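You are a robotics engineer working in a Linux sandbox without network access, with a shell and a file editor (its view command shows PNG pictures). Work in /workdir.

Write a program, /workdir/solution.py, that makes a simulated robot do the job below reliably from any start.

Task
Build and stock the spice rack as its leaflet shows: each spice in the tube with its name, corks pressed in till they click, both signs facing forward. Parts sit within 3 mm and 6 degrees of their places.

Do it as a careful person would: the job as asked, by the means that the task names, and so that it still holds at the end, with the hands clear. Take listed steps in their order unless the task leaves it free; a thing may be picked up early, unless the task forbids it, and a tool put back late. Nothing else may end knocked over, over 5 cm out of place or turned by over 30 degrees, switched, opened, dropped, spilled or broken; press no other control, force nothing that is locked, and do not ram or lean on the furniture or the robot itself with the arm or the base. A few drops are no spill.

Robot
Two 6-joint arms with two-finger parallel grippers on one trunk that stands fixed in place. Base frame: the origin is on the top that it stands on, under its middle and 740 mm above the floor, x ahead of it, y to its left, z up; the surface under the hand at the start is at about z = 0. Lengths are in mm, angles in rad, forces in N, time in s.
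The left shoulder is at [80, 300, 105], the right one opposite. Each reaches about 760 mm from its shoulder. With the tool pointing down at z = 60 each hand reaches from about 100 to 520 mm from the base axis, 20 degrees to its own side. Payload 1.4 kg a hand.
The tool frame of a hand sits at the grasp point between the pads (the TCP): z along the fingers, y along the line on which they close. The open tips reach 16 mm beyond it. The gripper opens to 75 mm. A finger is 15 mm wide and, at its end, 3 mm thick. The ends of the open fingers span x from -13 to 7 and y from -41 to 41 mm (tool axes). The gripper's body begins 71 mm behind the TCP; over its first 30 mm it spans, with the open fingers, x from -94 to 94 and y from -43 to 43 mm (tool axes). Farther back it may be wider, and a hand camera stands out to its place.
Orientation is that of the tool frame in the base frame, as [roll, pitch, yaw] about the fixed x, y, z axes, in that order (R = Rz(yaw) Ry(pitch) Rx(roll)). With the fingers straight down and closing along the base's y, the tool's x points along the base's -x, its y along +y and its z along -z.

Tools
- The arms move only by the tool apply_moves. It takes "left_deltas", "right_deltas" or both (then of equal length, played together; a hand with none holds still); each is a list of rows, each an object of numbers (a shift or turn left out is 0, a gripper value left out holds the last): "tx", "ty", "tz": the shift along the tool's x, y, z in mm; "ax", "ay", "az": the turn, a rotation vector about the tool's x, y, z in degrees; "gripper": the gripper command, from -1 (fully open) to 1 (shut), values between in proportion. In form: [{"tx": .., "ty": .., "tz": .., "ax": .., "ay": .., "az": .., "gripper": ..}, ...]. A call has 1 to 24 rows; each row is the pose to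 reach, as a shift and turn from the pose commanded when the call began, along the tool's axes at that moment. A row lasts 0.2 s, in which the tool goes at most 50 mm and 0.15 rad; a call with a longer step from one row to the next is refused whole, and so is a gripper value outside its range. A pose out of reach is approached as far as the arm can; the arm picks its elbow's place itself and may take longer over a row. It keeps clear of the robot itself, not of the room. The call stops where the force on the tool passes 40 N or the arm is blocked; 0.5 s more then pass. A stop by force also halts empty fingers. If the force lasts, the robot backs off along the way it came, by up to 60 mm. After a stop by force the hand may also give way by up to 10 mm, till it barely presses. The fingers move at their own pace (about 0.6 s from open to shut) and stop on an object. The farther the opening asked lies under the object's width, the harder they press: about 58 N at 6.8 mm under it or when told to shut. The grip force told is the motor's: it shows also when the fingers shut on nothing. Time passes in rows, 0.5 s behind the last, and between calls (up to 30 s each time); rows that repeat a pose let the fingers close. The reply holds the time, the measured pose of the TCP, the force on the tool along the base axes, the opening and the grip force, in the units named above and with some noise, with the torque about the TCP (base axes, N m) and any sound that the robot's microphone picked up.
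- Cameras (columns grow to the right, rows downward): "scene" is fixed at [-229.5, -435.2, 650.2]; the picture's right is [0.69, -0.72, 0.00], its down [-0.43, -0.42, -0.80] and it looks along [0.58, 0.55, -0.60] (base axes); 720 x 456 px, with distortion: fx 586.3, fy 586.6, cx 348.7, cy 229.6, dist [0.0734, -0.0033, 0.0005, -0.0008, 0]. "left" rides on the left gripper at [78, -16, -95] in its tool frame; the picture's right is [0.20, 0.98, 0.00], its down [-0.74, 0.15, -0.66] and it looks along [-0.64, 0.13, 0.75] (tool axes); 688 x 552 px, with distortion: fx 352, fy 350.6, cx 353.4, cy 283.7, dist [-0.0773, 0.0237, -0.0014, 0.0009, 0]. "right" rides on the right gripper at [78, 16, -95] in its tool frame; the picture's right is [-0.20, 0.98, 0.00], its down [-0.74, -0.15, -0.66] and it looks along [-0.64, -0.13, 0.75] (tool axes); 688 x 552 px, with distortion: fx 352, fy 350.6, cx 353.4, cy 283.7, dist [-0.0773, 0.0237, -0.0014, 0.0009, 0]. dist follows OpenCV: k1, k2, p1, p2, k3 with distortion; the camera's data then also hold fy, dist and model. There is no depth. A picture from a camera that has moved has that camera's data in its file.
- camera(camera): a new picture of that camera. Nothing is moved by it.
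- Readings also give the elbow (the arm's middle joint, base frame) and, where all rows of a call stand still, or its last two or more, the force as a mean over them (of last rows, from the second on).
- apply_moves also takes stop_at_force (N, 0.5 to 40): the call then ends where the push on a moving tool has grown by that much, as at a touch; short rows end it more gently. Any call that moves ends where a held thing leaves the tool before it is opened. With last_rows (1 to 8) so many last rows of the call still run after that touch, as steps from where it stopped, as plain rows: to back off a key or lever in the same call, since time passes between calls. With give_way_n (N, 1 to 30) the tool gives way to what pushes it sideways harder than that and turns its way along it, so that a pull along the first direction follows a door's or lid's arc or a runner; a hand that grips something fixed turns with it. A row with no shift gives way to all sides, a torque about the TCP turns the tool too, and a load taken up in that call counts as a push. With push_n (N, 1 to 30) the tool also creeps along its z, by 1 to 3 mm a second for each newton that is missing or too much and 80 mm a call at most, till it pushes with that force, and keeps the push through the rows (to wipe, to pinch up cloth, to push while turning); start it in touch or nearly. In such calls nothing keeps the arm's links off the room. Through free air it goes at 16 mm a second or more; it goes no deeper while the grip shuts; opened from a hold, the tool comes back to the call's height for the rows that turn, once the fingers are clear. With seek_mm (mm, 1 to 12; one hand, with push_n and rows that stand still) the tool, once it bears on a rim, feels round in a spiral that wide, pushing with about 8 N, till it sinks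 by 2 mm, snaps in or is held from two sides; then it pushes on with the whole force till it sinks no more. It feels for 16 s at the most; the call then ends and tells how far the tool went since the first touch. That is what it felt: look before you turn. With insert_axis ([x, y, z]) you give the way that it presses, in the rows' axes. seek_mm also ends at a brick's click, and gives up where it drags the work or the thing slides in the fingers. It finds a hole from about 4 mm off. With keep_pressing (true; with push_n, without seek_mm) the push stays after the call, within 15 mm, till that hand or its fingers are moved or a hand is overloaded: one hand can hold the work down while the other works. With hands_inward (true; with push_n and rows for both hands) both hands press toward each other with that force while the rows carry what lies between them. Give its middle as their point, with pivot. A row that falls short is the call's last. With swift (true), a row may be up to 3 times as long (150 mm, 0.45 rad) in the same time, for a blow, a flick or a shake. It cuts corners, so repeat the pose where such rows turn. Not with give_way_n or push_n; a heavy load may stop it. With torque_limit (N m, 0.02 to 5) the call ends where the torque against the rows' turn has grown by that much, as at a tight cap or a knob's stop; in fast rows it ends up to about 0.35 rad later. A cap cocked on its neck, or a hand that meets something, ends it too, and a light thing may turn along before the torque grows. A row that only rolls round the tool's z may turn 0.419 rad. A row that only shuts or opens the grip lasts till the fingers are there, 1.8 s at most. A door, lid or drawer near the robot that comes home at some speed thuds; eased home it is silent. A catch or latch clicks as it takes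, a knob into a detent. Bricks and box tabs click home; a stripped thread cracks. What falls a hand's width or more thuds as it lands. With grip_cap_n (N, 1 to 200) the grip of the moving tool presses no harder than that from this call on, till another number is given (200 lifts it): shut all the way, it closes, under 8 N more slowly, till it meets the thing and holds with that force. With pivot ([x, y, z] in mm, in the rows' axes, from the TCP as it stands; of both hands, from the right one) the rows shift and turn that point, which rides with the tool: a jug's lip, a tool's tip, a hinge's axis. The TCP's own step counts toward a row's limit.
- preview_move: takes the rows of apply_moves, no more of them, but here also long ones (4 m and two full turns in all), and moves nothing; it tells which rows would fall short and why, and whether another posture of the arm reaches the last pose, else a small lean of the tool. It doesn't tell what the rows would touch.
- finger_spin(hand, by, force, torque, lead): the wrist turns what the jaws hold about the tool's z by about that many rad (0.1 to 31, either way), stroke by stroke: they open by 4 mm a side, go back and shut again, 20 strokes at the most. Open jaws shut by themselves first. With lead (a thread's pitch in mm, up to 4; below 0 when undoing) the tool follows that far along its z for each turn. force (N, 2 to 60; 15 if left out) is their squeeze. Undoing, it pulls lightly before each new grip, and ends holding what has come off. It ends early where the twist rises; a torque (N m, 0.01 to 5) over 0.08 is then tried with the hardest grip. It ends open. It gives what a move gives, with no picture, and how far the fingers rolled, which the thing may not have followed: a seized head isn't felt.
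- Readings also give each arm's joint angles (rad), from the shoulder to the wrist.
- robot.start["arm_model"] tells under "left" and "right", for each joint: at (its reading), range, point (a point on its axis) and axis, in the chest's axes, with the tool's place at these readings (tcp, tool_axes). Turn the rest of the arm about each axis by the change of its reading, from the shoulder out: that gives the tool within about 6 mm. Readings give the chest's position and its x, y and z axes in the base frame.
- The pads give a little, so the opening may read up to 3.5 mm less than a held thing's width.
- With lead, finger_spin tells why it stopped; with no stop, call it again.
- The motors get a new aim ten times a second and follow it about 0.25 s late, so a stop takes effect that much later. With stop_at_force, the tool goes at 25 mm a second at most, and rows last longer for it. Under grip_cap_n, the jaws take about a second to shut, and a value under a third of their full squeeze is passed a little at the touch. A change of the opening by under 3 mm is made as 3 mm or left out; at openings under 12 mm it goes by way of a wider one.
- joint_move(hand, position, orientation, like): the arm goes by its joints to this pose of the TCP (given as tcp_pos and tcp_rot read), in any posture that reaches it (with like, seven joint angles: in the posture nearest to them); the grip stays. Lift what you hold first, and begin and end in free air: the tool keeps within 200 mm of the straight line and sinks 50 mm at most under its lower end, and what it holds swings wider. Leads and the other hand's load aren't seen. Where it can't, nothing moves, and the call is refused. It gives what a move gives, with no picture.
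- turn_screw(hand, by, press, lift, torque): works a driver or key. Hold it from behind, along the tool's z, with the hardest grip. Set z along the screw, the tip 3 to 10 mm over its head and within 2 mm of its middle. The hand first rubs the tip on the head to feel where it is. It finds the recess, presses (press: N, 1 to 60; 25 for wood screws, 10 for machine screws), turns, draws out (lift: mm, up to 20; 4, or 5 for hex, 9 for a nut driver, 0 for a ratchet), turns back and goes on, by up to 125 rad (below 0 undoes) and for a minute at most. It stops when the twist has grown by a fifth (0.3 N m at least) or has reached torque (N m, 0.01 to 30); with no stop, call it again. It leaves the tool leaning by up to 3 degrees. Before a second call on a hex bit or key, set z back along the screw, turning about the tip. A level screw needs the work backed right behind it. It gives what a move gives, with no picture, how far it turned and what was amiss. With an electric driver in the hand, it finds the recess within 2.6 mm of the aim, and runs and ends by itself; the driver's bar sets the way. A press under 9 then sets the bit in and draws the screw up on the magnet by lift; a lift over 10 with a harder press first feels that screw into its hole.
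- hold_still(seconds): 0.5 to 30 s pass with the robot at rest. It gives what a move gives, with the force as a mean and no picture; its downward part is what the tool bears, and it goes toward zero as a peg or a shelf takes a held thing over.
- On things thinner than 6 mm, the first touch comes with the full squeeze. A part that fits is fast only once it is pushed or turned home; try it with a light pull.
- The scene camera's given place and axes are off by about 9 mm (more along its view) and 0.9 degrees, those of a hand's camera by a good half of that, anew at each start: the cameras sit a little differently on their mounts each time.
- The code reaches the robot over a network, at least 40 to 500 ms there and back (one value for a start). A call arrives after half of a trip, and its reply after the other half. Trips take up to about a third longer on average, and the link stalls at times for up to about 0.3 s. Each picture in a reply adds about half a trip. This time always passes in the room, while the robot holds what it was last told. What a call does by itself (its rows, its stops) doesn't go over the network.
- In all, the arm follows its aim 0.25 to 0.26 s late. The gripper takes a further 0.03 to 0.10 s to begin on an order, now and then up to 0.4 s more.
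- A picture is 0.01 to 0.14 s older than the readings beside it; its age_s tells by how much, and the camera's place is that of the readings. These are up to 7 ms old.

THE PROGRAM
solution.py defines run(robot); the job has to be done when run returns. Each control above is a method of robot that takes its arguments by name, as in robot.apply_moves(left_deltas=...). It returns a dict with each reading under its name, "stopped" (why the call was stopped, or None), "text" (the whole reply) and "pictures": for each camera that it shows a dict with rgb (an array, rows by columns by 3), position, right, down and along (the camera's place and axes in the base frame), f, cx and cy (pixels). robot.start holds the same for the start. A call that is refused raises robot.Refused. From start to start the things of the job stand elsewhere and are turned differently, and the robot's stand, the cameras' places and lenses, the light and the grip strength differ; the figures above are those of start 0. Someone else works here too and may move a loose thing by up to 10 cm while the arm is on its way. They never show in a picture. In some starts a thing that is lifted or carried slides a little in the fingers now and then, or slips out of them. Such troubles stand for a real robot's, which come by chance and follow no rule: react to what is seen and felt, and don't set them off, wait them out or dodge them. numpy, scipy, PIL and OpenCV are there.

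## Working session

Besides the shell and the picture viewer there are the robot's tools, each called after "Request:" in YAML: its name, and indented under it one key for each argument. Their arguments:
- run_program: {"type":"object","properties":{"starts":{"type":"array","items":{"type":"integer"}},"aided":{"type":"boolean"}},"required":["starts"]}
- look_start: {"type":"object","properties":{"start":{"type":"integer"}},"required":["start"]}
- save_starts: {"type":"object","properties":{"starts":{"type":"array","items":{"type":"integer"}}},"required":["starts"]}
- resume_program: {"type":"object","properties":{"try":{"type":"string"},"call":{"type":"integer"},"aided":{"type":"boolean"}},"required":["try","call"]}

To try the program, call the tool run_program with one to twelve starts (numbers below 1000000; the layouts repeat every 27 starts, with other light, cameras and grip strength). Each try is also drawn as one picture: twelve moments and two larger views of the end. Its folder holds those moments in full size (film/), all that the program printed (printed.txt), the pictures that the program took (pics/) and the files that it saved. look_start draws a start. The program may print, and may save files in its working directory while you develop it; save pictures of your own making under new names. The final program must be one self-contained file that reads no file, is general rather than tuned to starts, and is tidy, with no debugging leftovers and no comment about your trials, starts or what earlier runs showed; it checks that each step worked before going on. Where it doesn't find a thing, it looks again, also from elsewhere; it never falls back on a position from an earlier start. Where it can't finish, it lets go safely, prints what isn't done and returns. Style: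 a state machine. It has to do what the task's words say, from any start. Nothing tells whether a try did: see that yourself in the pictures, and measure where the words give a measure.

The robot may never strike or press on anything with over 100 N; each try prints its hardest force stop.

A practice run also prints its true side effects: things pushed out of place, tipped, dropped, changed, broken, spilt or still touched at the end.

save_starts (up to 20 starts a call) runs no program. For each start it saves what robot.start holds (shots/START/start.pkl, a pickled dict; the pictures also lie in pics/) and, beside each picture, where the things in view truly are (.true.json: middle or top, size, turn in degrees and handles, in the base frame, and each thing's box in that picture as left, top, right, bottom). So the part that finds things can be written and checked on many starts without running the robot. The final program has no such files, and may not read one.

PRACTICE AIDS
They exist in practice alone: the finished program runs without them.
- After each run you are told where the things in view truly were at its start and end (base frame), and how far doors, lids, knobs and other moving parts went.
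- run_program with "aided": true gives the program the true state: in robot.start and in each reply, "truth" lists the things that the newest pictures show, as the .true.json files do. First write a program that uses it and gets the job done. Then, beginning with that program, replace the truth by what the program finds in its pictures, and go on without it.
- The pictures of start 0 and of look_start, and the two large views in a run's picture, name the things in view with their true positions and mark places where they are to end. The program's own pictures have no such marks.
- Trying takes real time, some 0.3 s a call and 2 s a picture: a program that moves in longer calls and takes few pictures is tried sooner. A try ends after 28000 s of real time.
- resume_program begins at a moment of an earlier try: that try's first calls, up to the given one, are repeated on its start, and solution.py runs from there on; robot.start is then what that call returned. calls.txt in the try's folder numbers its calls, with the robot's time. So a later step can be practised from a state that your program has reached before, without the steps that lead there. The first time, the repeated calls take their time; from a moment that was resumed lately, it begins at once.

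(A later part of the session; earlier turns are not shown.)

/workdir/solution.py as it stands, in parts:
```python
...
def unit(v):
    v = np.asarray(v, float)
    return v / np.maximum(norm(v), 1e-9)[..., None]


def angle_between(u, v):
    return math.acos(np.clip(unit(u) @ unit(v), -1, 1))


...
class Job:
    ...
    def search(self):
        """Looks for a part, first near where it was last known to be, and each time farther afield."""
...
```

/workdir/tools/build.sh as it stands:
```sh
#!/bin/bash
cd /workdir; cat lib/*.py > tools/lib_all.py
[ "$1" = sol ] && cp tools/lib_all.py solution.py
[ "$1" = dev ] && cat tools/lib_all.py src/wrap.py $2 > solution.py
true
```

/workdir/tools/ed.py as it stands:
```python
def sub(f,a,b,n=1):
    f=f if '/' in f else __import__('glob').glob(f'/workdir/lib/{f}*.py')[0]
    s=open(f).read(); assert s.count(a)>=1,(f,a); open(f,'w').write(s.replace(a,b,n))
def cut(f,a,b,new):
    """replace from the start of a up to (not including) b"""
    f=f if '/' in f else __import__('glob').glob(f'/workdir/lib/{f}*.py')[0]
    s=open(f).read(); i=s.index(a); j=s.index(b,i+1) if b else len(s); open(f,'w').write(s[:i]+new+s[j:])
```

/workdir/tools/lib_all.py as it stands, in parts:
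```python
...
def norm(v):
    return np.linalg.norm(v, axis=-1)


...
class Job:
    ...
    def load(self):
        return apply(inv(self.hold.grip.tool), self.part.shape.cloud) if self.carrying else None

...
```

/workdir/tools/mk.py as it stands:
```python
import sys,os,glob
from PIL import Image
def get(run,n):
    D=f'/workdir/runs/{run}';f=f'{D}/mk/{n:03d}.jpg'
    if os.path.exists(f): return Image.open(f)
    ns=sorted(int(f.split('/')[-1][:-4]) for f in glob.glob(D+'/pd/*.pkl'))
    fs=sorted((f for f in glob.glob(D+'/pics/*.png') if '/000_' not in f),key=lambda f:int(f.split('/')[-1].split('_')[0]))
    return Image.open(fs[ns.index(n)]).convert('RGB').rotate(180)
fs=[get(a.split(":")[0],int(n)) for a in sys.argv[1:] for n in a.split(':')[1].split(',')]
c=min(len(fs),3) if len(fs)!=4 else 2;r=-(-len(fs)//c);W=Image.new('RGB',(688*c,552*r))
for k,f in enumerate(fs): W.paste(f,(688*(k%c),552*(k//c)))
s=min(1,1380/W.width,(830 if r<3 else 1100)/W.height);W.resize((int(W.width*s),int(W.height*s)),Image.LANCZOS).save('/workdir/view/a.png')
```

```bash
cd /workdir && cat src/drop.py; ls runs | grep 038; ls tools | tr '\n' ' '; sed -n 110,200p lib/70_arm.py
```

```text
def HOOK(job):
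    job.wake();job.survey();B=job.bench;rng=np.random.default_rng(int(os.getcwd().split('start')[1]));rows=[]
    TN={'cinnamon':'long cinnamon bark','vanilla':'vanilla pod bundle','lemongrass':'lemongrass stalk'}
    def true(part):
        job.arm.snapshot();t=[t for t in ST['truth'] if t['name']==TN[part.name]]
        return (np.array(t[0]['centre']),t[0]['tilt']) if t else (None,None)
    n=0
    for part in B.step(5)[::-1]:
        try:
            if part.T is None or not job.begin(part,()): continue
            if not stands_upright(job.legs[0].place.T): continue
            job.reach();job.grasp();job.carry();arm,hold=job.arm,job.hold
            arm.settle(hold.tool(12),hold.foot(),1.0);job.sink(-15,6);arm.ease(arm.T,8,0.6);hold.T=shifted(hold.T,hold.height()*Z)
            while n<45:
                n+=1;h=rng.choice([16,26,34,42,42,50])+rng.uniform(-2,2);tilt=rng.choice([0,0,0,1.5]);a=rng.uniform(0,6.28)
                P=shifted(pose(turn(tilt*DEG*np.array([math.cos(a),math.sin(a),0]))@hold.T[:3,:3],hold.T[:3,3]),h*Z)@hold.grip.tool
                arm.ease(P,8);c0,t0=true(part)
                arm.open_to(34);arm.wait();c1,t1=true(part)
                if c0 is None: break
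                rows.append((part.name,h,tilt,c0,t0,c1,t1));pickle.dump(rows,open('drops.pkl','wb'))
                if c1 is None or t1>5: break
                hold.T=shifted(hold.T,(c1-c0)*[1,1,0])
                T=B.spot(arm.picture(),part,hold.T,(1.5,4))
                if T is not None: hold.T=shifted(hold.T,(T-hold.T)[:3,3]*[1,1,0])
                arm.ease(hold.tool(),8);arm.shut(200)
                if not hold.grip.fits(arm.gap): break
                hold.grip=hold.grip.as_taken(inv(hold.T)@arm.T)
            arm.open_to(34);job.carrying=False;part.T=hold.T;arm.slide(shifted(arm.T,50*Z))
        except Trouble as e: print(part.name,e);break
    print(len(rows),'drops');raise SystemExit
038_start100
038_start103
038_start147
038_start208
038_start216
038_start219
038_start228
038_start94
align.py bal.py bare.py build.sh calcheck.py caleval.py calsum.py clut.py corkfit.py corkstat.py design.py det1.py det2.py dev.py dims.py ed.py f.py find1.py find2.py fing.py fitk.py free.py g.py hb3.py hb4.py hb5.py hdr.py hdr2.py hdr3.py hdr4.py hp.py kin0.py learn.py lev.py lg.py lh.py lib_all.py mk.py mkexp.py mont.py par pecks.py plans.py py rimfit.py selfc.py sfm.py sheet.py sit.py sol_037.py sol_042.py sp.py sp2.py sp3.py sp4.py sp5.py sp6.py sp7.py stiff.py surv.py tints.py tr.py weak.py zoom.py         along = np.r_[0, np.cumsum([max(norm(s[:3]) / 45, norm(s[3:]) / 0.135, 1e-6) for s in steps])] / pace
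        n = math.ceil(along[-1]) + 2
        speed = np.minimum(1, np.minimum(np.arange(n) + 1, n - np.arange(n)) / 3)
        marks = np.cumsum(speed) / speed.sum() * along[-1]
        self.play(np.array([np.interp(marks, along, joint) for joint in fine.T]).T)
        self.anchored &= bool(np.abs(self.q - self.aim).max() < 1.6 * DEG)

    def slide(self, T, pace=0.2):
        """Goes along the straight line to a pose."""
        here = self.calibration.tool(self.aim - self.bias)
        count = 2 + int(norm(T[:3, 3] - here[:3, 3]) / 15)
        self.follow([self.angles(between(here, T, (k + 1) / count)) for k in range(count)], pace)

    def ease(self, T, rows=8, shake=1.2, force=ORIGIN, point=ORIGIN):
        """Goes straight to a pose in so many rows, with a fading shake that frees the joints from their friction.

        With a force, the aims lie as far beyond the pose as makes a point on the tool press with that force.
        """
        end = self.angles(T) + self.bias + force @ jacobian(self.hand, self.q, point) / STIFFNESS
        rows = max(rows, math.ceil(np.abs(end - self.aim).max() / (2.5 * DEG)))
        if rows > 18:
            raise Trouble(f"the {self.hand} arm is too far from where it should be")
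        aims = np.linspace(self.aim, end, rows + 1)[1:]
        shake *= np.clip(berth(self.hand, end, self.gap) / 25 - 0.2, 0, 1)
        k = np.arange(MOST_ROWS)
        self.play(aims[np.minimum(k, rows - 1)] + (shake * (-1) ** k * (1 - k / k[-1]))[:, None] * SHAKE)

    def settle(self, T, point=ORIGIN, tolerance=0.5, attempts=3):
        """Brings a point on the tool to where T has it, in free air, and learns the arm's bias on the way."""
        def miss():
            return norm((apply(T, point) - apply(self.T, point)) * [1, 1, 0.5])

        for attempt in range(attempts):
            if miss() < tolerance * max(1, attempt / 3) and (attempt or norm(untwist(inv(T) @ self.T)[3:]) < 0.4 * DEG):
                return
            if attempt:
                self.bias = np.clip(self.bias + 0.6 * (self.aim - self.q - self.bias), -1.5 * DEG, 1.5 * DEG)
            self.ease(T)
        if miss() > 4:
            self.shunned.append(self.q)
            self.bias, self.anchored = np.zeros(6), False
            raise Trouble(f"something is in the {self.hand} arm's way")

    def wait(self):
        self.play([self.aim] * 2)

    def open_to(self, gap):
        self.play([self.aim], grip=1 - 2 * gap / OPEN)

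    def shut(self, squeeze):
        self.play([self.aim], grip=1, grip_cap_n=squeeze)
        self.wait()

    def snapshot(self):
        return self.robot.camera(camera=self.hand)["pictures"][self.hand]

    def picture(self):
        self.last_picture = Picture(self.snapshot(), self.calibration, self.gap)
        self.q = self.last_picture.q
        return self.last_picture

    def view(self, q):
        """A stand-in for the picture that the camera would take at these joint angles."""
        self.last_picture.clear_mask()
        view = copy.copy(self.last_picture)
        view.T = self.calibration.camera(q)
        return view

    def rise(self):
        """Goes up and back from where it starts, leaning as its wrist requires."""
        T, out = self.T, rot_z(self.q[0]) @ X
        steps = ((20, 0, 1), (45, 0, 6), (70, 8, 12), (95, 25, 18), (110, 45, 22))
        self.follow([self.angles(drawn_back(T, out, *step)) for step in steps], 0.6)

    def find_camera(self):
        """Finds where the camera sits on the hand, from the fingers at several openings. Returns the fit's support."""
        shots = []
        for gap in (OPEN, OPEN / 2, OPEN / 10):
            self.open_to(gap)
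            shots.append((self.snapshot(), self.gap, inv(self.flange(self.q))))
        told = twist(np.mean([untwist(back @ told_pose(data)) for data, _, back in shots], 0))
        self.calibration = Calibration(self.hand, told)
        return fit_mount(self.calibration, [Picture(data, self.calibration, gap) for data, gap, _ in shots])
```

```bash
cd /workdir && python tools/mk.py 044_start273:322,329,331,334 >/dev/null; python - <<'EOF'
from PIL import Image
print(Image.open('/workdir/view/a.png').size)
EOF
```

```text
(1034, 830)
```

View /workdir/view/a.png

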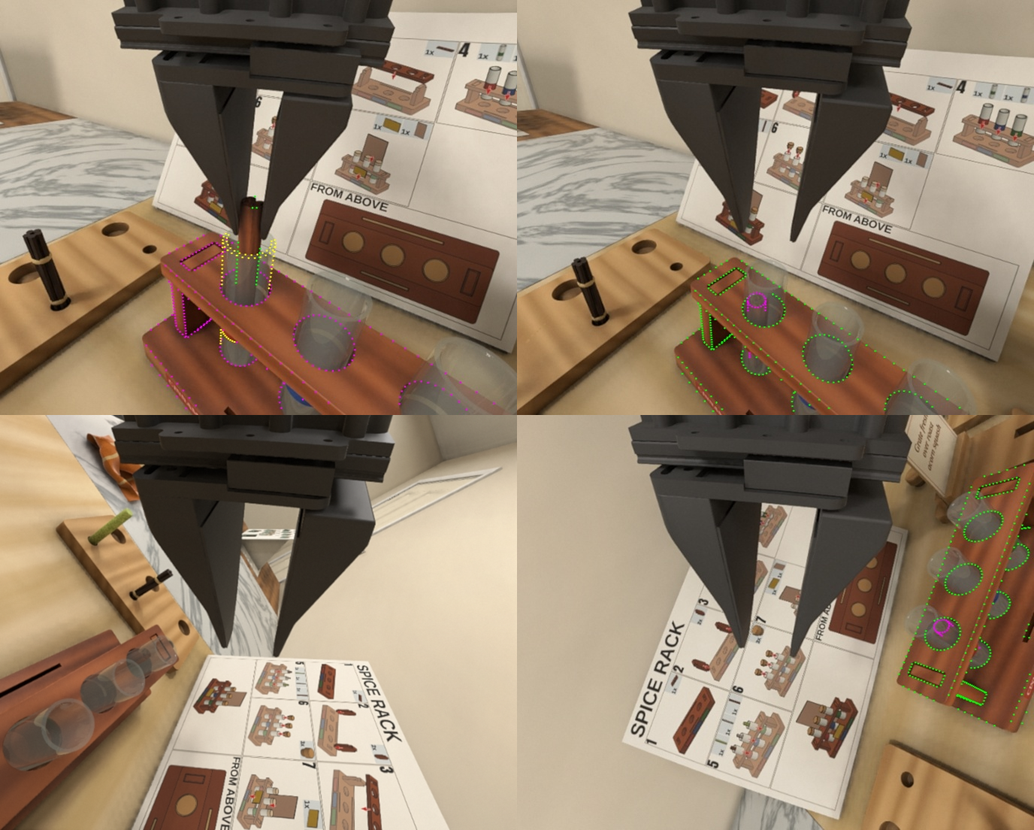

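```bash
cd /workdir && python - <<'EOF'
import pickle,glob,numpy as np
R=[]
for f in glob.glob('runs/038_*/drops.pkl'):
    for r in pickle.load(open(f,'rb')):
        if r[5] is not None: R.append((r[0],r[1],r[2],r[4],np.linalg.norm((r[5]-r[3])[:2]),r[6],r[3][2]-r[5][2],f[14:17]))
print(len(R))
for name in ('cinnamon','vanilla','lemongrass'):
  for h in (16,26,34,42,50):
    x=[(round(r[4],1),r[3]) for r in R if r[0]==name and abs(r[1]-h)<2.5]
    if x: print(name,h,len(x),sorted(x)[::-1][:9])
EOF
grep -n "def leaning_grips" -A14 lib/60_parts.py; grep -n "def make_grip" -A26 lib/60_parts.py; grep -n "def rolling_kind" -A22 lib/60_parts.py; grep -n "FINGER_PIECES" -B3 -A10 lib/20_hand.py | head -60
```

```text
91
cinnamon 16 1 [(np.float64(1.4), 1)]
cinnamon 26 4 [(np.float64(48.5), 2), (np.float64(1.0), 1), (np.float64(1.0), 1), (np.float64(1.0), 0)]
cinnamon 34 4 [(np.float64(58.7), 2), (np.float64(56.5), 1), (np.float64(50.2), 1), (np.float64(49.2), 1)]
cinnamon 42 7 [(np.float64(340.1), 1), (np.float64(49.9), 2), (np.float64(1.0), 0), (np.float64(0.0), 0), (np.float64(0.0), 0), (np.float64(0.0), 0), (np.float64(0.0), 0)]
cinnamon 50 2 [(np.float64(81.5), 1), (np.float64(1.0), 1)]
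vanilla 16 13 [(np.float64(49.0), 2), (np.float64(2.2), 2), (np.float64(1.0), 1), (np.float64(1.0), 0), (np.float64(1.0), 0), (np.float64(0.0), 1), (np.float64(0.0), 1), (np.float64(0.0), 1), (np.float64(0.0), 1)]
vanilla 26 8 [(np.float64(50.4), 2), (np.float64(0.0), 1), (np.float64(0.0), 1), (np.float64(0.0), 0), (np.float64(0.0), 0), (np.float64(0.0), 0), (np.float64(0.0), 0), (np.float64(0.0), 0)]
vanilla 34 7 [(np.float64(47.0), 2), (np.float64(1.0), 1), (np.float64(0.0), 1), (np.float64(0.0), 0), (np.float64(0.0), 0), (np.float64(0.0), 0), (np.float64(0.0), 0)]
vanilla 42 14 [(np.float64(59.1), 2), (np.float64(58.1), 1), (np.float64(1.0), 1), (np.float64(1.0), 1), (np.float64(1.0), 0), (np.float64(1.0), 0), (np.float64(1.0), 0), (np.float64(0.0), 1), (np.float64(0.0), 0)]
vanilla 50 8 [(np.float64(266.6), 2), (np.float64(56.0), 1), (np.float64(49.5), 0), (np.float64(1.4), 1), (np.float64(1.0), 1), (np.float64(0.0), 0), (np.float64(0.0), 0), (np.float64(0.0), 0)]
lemongrass 16 5 [(np.float64(1.4), 2), (np.float64(0.0), 1), (np.float64(0.0), 1), (np.float64(0.0), 1), (np.float64(0.0), 1)]
lemongrass 26 3 [(np.float64(47.7), 1), (np.float64(0.0), 1), (np.float64(0.0), 0)]
lemongrass 34 3 [(np.float64(52.6), 2), (np.float64(50.1), 1), (np.float64(1.0), 0)]
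lemongrass 42 8 [(np.float64(60.8), 2), (np.float64(56.9), 2), (np.float64(51.7), 1), (np.float64(1.0), 1), (np.float64(1.0), 1), (np.float64(0.0), 1), (np.float64(0.0), 1), (np.float64(0.0), 0)]
lemongrass 50 4 [(np.float64(58.8), 2), (np.float64(53.2), 2), (np.float64(0.0), 1), (np.float64(0.0), 0)]
58:def leaning_grips(shape, point, heading, tilts, best_tilt, width, **options):
59-    return [make_grip(shape, point, heading, tilt, width, abs(tilt - best_tilt) / 25, **options) for tilt in tilts]
60-
61-
62-def fallen(shape):
63-    """The pose of a thing that has fallen over about its y."""
64-    return pose(rot_y(90 * DEG), (-shape.height / 2, 0, shape.solids[0].half[0]))
65-
66-
67-def fallen_grips(shape, height, width):
68-    """Grips on a fallen thing at so far from its foot. Those that lean towards its top can stand it up again."""
69-    rest = fallen(shape)
70-    grips = (make_grip(shape, apply(rest, height * Z), heading, tilt * side, width, 2.5 + abs(tilt - 28) / 25, 0, depth=8)
71-             for (heading, side), tilt in itertools.product(((0, -1), (180, 1)), range(0, 43, 7)))
72-    return [replace(grip, tool=inv(rest) @ grip.tool) for grip in grips]
50:def make_grip(shape, point, heading, tilt, width, cost, floor=-math.inf, play=9.0, depth=14.0):
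51-    """A grip on a point that lies so deep between the fingers, which reach no lower than floor."""
52-    R = rot_z(heading * DEG) @ rot_y(math.pi - tilt * DEG)
53-    T = pose(R, point - R @ [-2, 0, 16 - depth])
54-    T[2, 3] += max(0.0, floor - apply(T, FINGER_PIECES[0])[:, 2].min())
55-    return Grip(shape, T, width, min(OPEN, width + 2 * play), cost)
56-
57-
58-def leaning_grips(shape, point, heading, tilts, best_tilt, width, **options):
59-    return [make_grip(shape, point, heading, tilt, width, abs(tilt - best_tilt) / 25, **options) for tilt in tilts]
60-
61-
62-def fallen(shape):
63-    """The pose of a thing that has fallen over about its y."""
64-    return pose(rot_y(90 * DEG), (-shape.height / 2, 0, shape.solids[0].half[0]))
65-
66-
67-def fallen_grips(shape, height, width):
68-    """Grips on a fallen thing at so far from its foot. Those that lean towards its top can stand it up again."""
69-    rest = fallen(shape)
70-    grips = (make_grip(shape, apply(rest, height * Z), heading, tilt * side, width, 2.5 + abs(tilt - 28) / 25, 0, depth=8)
71-             for (heading, side), tilt in itertools.product(((0, -1), (180, 1)), range(0, 43, 7)))
72-    return [replace(grip, tool=inv(rest) @ grip.tool) for grip in grips]
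73-
74-
75-def palm_clearance(shape, tool):
76-    """How near the palm comes to a part between the fingers."""
120:def rolling_kind(shape, grips, height, **options):
121-    """The kind of a round part, which is taken so far from its foot if it has fallen over."""
122-    return Kind(shape, grips + fallen_grips(shape, height, grips[0].width), 24, rests=(STANDING, fallen(shape)), **options)
123-
124-
125-def stick_kind(shape, **options):
126-    floor = shape.height - 20
127-    grips = leaning_grips(shape, (floor + 12) * Z, 0, range(0, 71, 7), 20, 12, floor=floor, play=11)
128-    return rolling_kind(shape, grips, floor + 9, entry=101, drop=105 - floor, reversible=True, **options)
129-
130-
131-def cork_grips():
132-    """Grips on the cap. To get at a cork by the arm's own foot, some take it farther out, leaning back or sideways too."""
133-    grips = {tilt: make_grip(CORK, (4.5 * (tilt < -10), 0, 19), 0, tilt, 30, abs(tilt - 14) / 25, 11.5, depth=7)
134-             for tilt in range(-42, 50, 7)}
135-    skews = [pose(rot_x(angle * DEG), 19 * (Z - rot_x(angle * DEG) @ Z)) for angle in (-11, 11)]
136-    return [*grips.values(), *(replace(grips[tilt], tool=skew @ grips[tilt].tool, cost=3.5, skew=skew)
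137-                               for tilt in (-21, -35) for skew in skews)]
138-
139-
140-def rail_grips():
141-    """Grips across the rail, best at its middle. With no room on one side, a finger goes into the middle hole."""
142-    across = [make_grip(RAIL, (x, 0, 6), 0, tilt, 48, abs(tilt - 5) / 25 + abs(x) / 13, 2, play=11, depth=7)
16-    return np.vstack(rings)
17-
18-
19:FINGER_PIECES = (prism((16, -8, 5.5, 0, 3), (-12, -31, 5.5, 0, 7.7), 7),
20-                 prism((-12, -31, 5.5, 0, 7.7), (-38, -55, 5.5, 0, 18.6), 13),
21-                 prism((-38, -55, 5.5, 0, 18.6), (-72, -94, 5.5, 0, 30), 18))
22-PALM_PIECES = (prism((-68, -94, 6, -48, 48), (-104, -94, 6, -48, 48), 18),
23-               prism((-104, -75, -13, -31, 31), (-170, -75, -13, -31, 31), 22))
24-CAMERA_PIECES = (prism((-78, 62, 100, -38, 8), (-125, 62, 112, -38, 8), 18),
25-                 prism((-105, 0, 62, -25, 5), (-130, 0, 62, -25, 5), 22))
26-PALM_SECTION = grid(np.linspace(-94, 100, 40), [0], [-67])
27-FINGER_LINES = {"tip": ((5.06, 3.0, 14.8), (5.27, 6.9, -7.9)), "flank": ((5.32, 9.0, -15.3), (5.39, 22.5, -47.7)),
28-                "back": ((-13.2, -0.2, 7.5), (-50.5, 2.3, -33.4)), "end": ((3.9, 0.9, 16.0), (4.3, 2.1, 16.0))}
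29-
--
33-
34-
35-def fingers(gap):
36:    return [finger_points(piece, gap, side) for piece in FINGER_PIECES for side in (-1, 1)]
37-
38-
39-@functools.cache
40-def hand_cloud(hand, gap):
41-    return np.vstack(fingers(gap) + list(PALM_PIECES) + [piece * [1, SIDE[hand], 1] for piece in CAMERA_PIECES])
42-
43-
44-def distance_from_rod(points, a, b):
45-    share = np.clip((points - a) @ (b - a) / ((b - a) @ (b - a)), 0, 1)
46-    return norm(points - a - share[:, None] * (b - a))
```

```bash
cd /workdir && tools/build.sh sol && python - <<'EOF'
import ast,re,collections
s=open('solution.py').read();t=ast.parse(s)
print(len(s.split('\n')),'lines; longest',max(map(len,s.split('\n'))))
names=collections.Counter(re.findall(r'[A-Za-z_][A-Za-z_0-9]*',s))
defs=set()
for n in ast.walk(t):
    if isinstance(n,(ast.FunctionDef,ast.ClassDef)): defs.add(n.name)
for n in t.body:
    if isinstance(n,ast.Assign):
        for x in ast.walk(n):
            if isinstance(x,ast.Name) and isinstance(x.ctx,ast.Store): defs.add(x.id)
    if isinstance(n,(ast.Import,ast.ImportFrom)):
        for a in n.names: defs.add(a.asname or a.name)
print('unused:',[d for d in defs if names[d]<2])
print([l for l in s.split('\n') if re.search(r'\bopen\(|pickle|truth|start \d|trial|debug|TODO',l)])
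EOF
sed -n 1,40p solution.py; cp solution.py tools/sol_045.py
```

```text
2844 lines; longest 130
unused: ['ConvexHull', 'inspect', 'wake', 'angle_between', 'regrip', 'replan', 'cKDTree', 'survey', 'withdraw', 'choose', 'recover', 'balance', 'check', 'give_up', 'grasp']
[]
"""Builds and stocks the spice rack, following the steps of its leaflet.

The arms first calibrate themselves from their own pictures. The parts are then found by colour and
by fitting their edges, and a state machine takes each of them through planning, picking, carrying,
fitting and checking. Lengths are in mm and angles in rad; a pose is a 4 x 4 matrix.
"""

import contextlib
import copy
import functools
import heapq
import itertools
import math
from collections import Counter
from dataclasses import dataclass, replace
from enum import Enum, auto

import cv2
import numpy as np
from scipy import ndimage
from scipy.spatial import ConvexHull, cKDTree
from scipy.spatial.transform import Rotation

# ---------------------------------------------------------------------------------------------
# Geometry
# ---------------------------------------------------------------------------------------------

DEG = math.pi / 180
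X, Y, Z = np.eye(3)
ORIGIN = np.zeros(3)


def rot_x(a):
    c, s = math.cos(a), math.sin(a)
    return np.array([[1, 0, 0], [0, c, -s], [0, s, c]])


def rot_y(a):
    c, s = math.cos(a), math.sin(a)
    return np.array([[c, 0, s], [0, 1, 0], [-s, 0, c]])
```

```bash
cd /workdir && grep -n "def angle_between" -B2 -A6 lib/10_geometry.py
```

```text
103-
104-
105:def angle_between(u, v):
106-    return math.acos(np.clip(unit(u) @ unit(v), -1, 1))
107-
108-
109-def cross_matrix(v):
110-    return np.cross(np.eye(3), v[..., None, :])
111-
```

```bash
cd /workdir && cat > /tmp/e1.py <<'EOF'
from ed import *
sub('10','''def angle_between(u, v):
    return math.acos(np.clip(unit(u) @ unit(v), -1, 1))


''','')
sub('10',"from scipy.spatial import ConvexHull, cKDTree\n","")
EOF
PYTHONPATH=tools python /tmp/e1.py && tools/build.sh sol && cp solution.py tools/sol_045.py && python - <<'EOF'
import ast,builtins,symtable,re,collections
s=open('/workdir/solution.py').read()
g={};exec(compile(s,'solution','exec'),g)
def walk(t):
    for sym in t.get_symbols():
        if sym.is_global() and sym.is_referenced() and sym.get_name() not in g and not hasattr(builtins,sym.get_name()): print('undefined',sym.get_name(),t.get_name())
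        if t.get_type()=='function' and sym.is_local() and not sym.is_referenced() and not sym.get_name().startswith(('_','.')) and not any(sym.get_name() in [x.get_name() for x in c.get_symbols()] for c in t.get_children()): print('unused local',sym.get_name(),t.get_name())
    for c in t.get_children(): walk(c)
walk(symtable.symtable(s,'solution','exec'))
attrs=collections.Counter(re.findall(r'\.([a-z_][A-Za-z_0-9]*)',s))
print([a for a in set(re.findall(r'self\.([a-z_0-9]+) = ',s)) if attrs[a]<2])
EOF
```

```text
undefined x top
undefined half top
undefined y top
undefined side top
undefined s top
undefined z top
undefined radius top
unused local p jacobian
unused local gap fingers
unused local hand hand_cloud
unused local corner rectangle
unused local step rectangle
unused local z0 posts
unused local z1 posts
unused local step posts
unused local step surface
unused local eye blocks
unused local points blocks
unused local margin blocks
unused local eye hides
unused local points hides
unused local points distance
unused local xx edge_maps
unused local xy edge_maps
unused local yy edge_maps
unused local level edge_maps
unused local across edge_maps
unused local disc edge_strength
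unused local to_camera search_edges
unused local shape leaning_grips
unused local point leaning_grips
unused local heading leaning_grips
unused local best_tilt leaning_grips
unused local width leaning_grips
unused local options leaning_grips
unused local x stands
unused local self heights
unused local others best_views
unused local points best_views
unused local hand genexpr
unused local self hides
unused local eye hides
unused local points hides
unused local marks follow
unused local T rise
unused local out rise
unused local turning level_spreads
unused local number step
unused local but things
unused local needed find_holders
unused local pictures turned_right
unused local self assign
unused local self usable
unused local arm grip_families
unused local side grip_families
unused local robot __init__
[]
```

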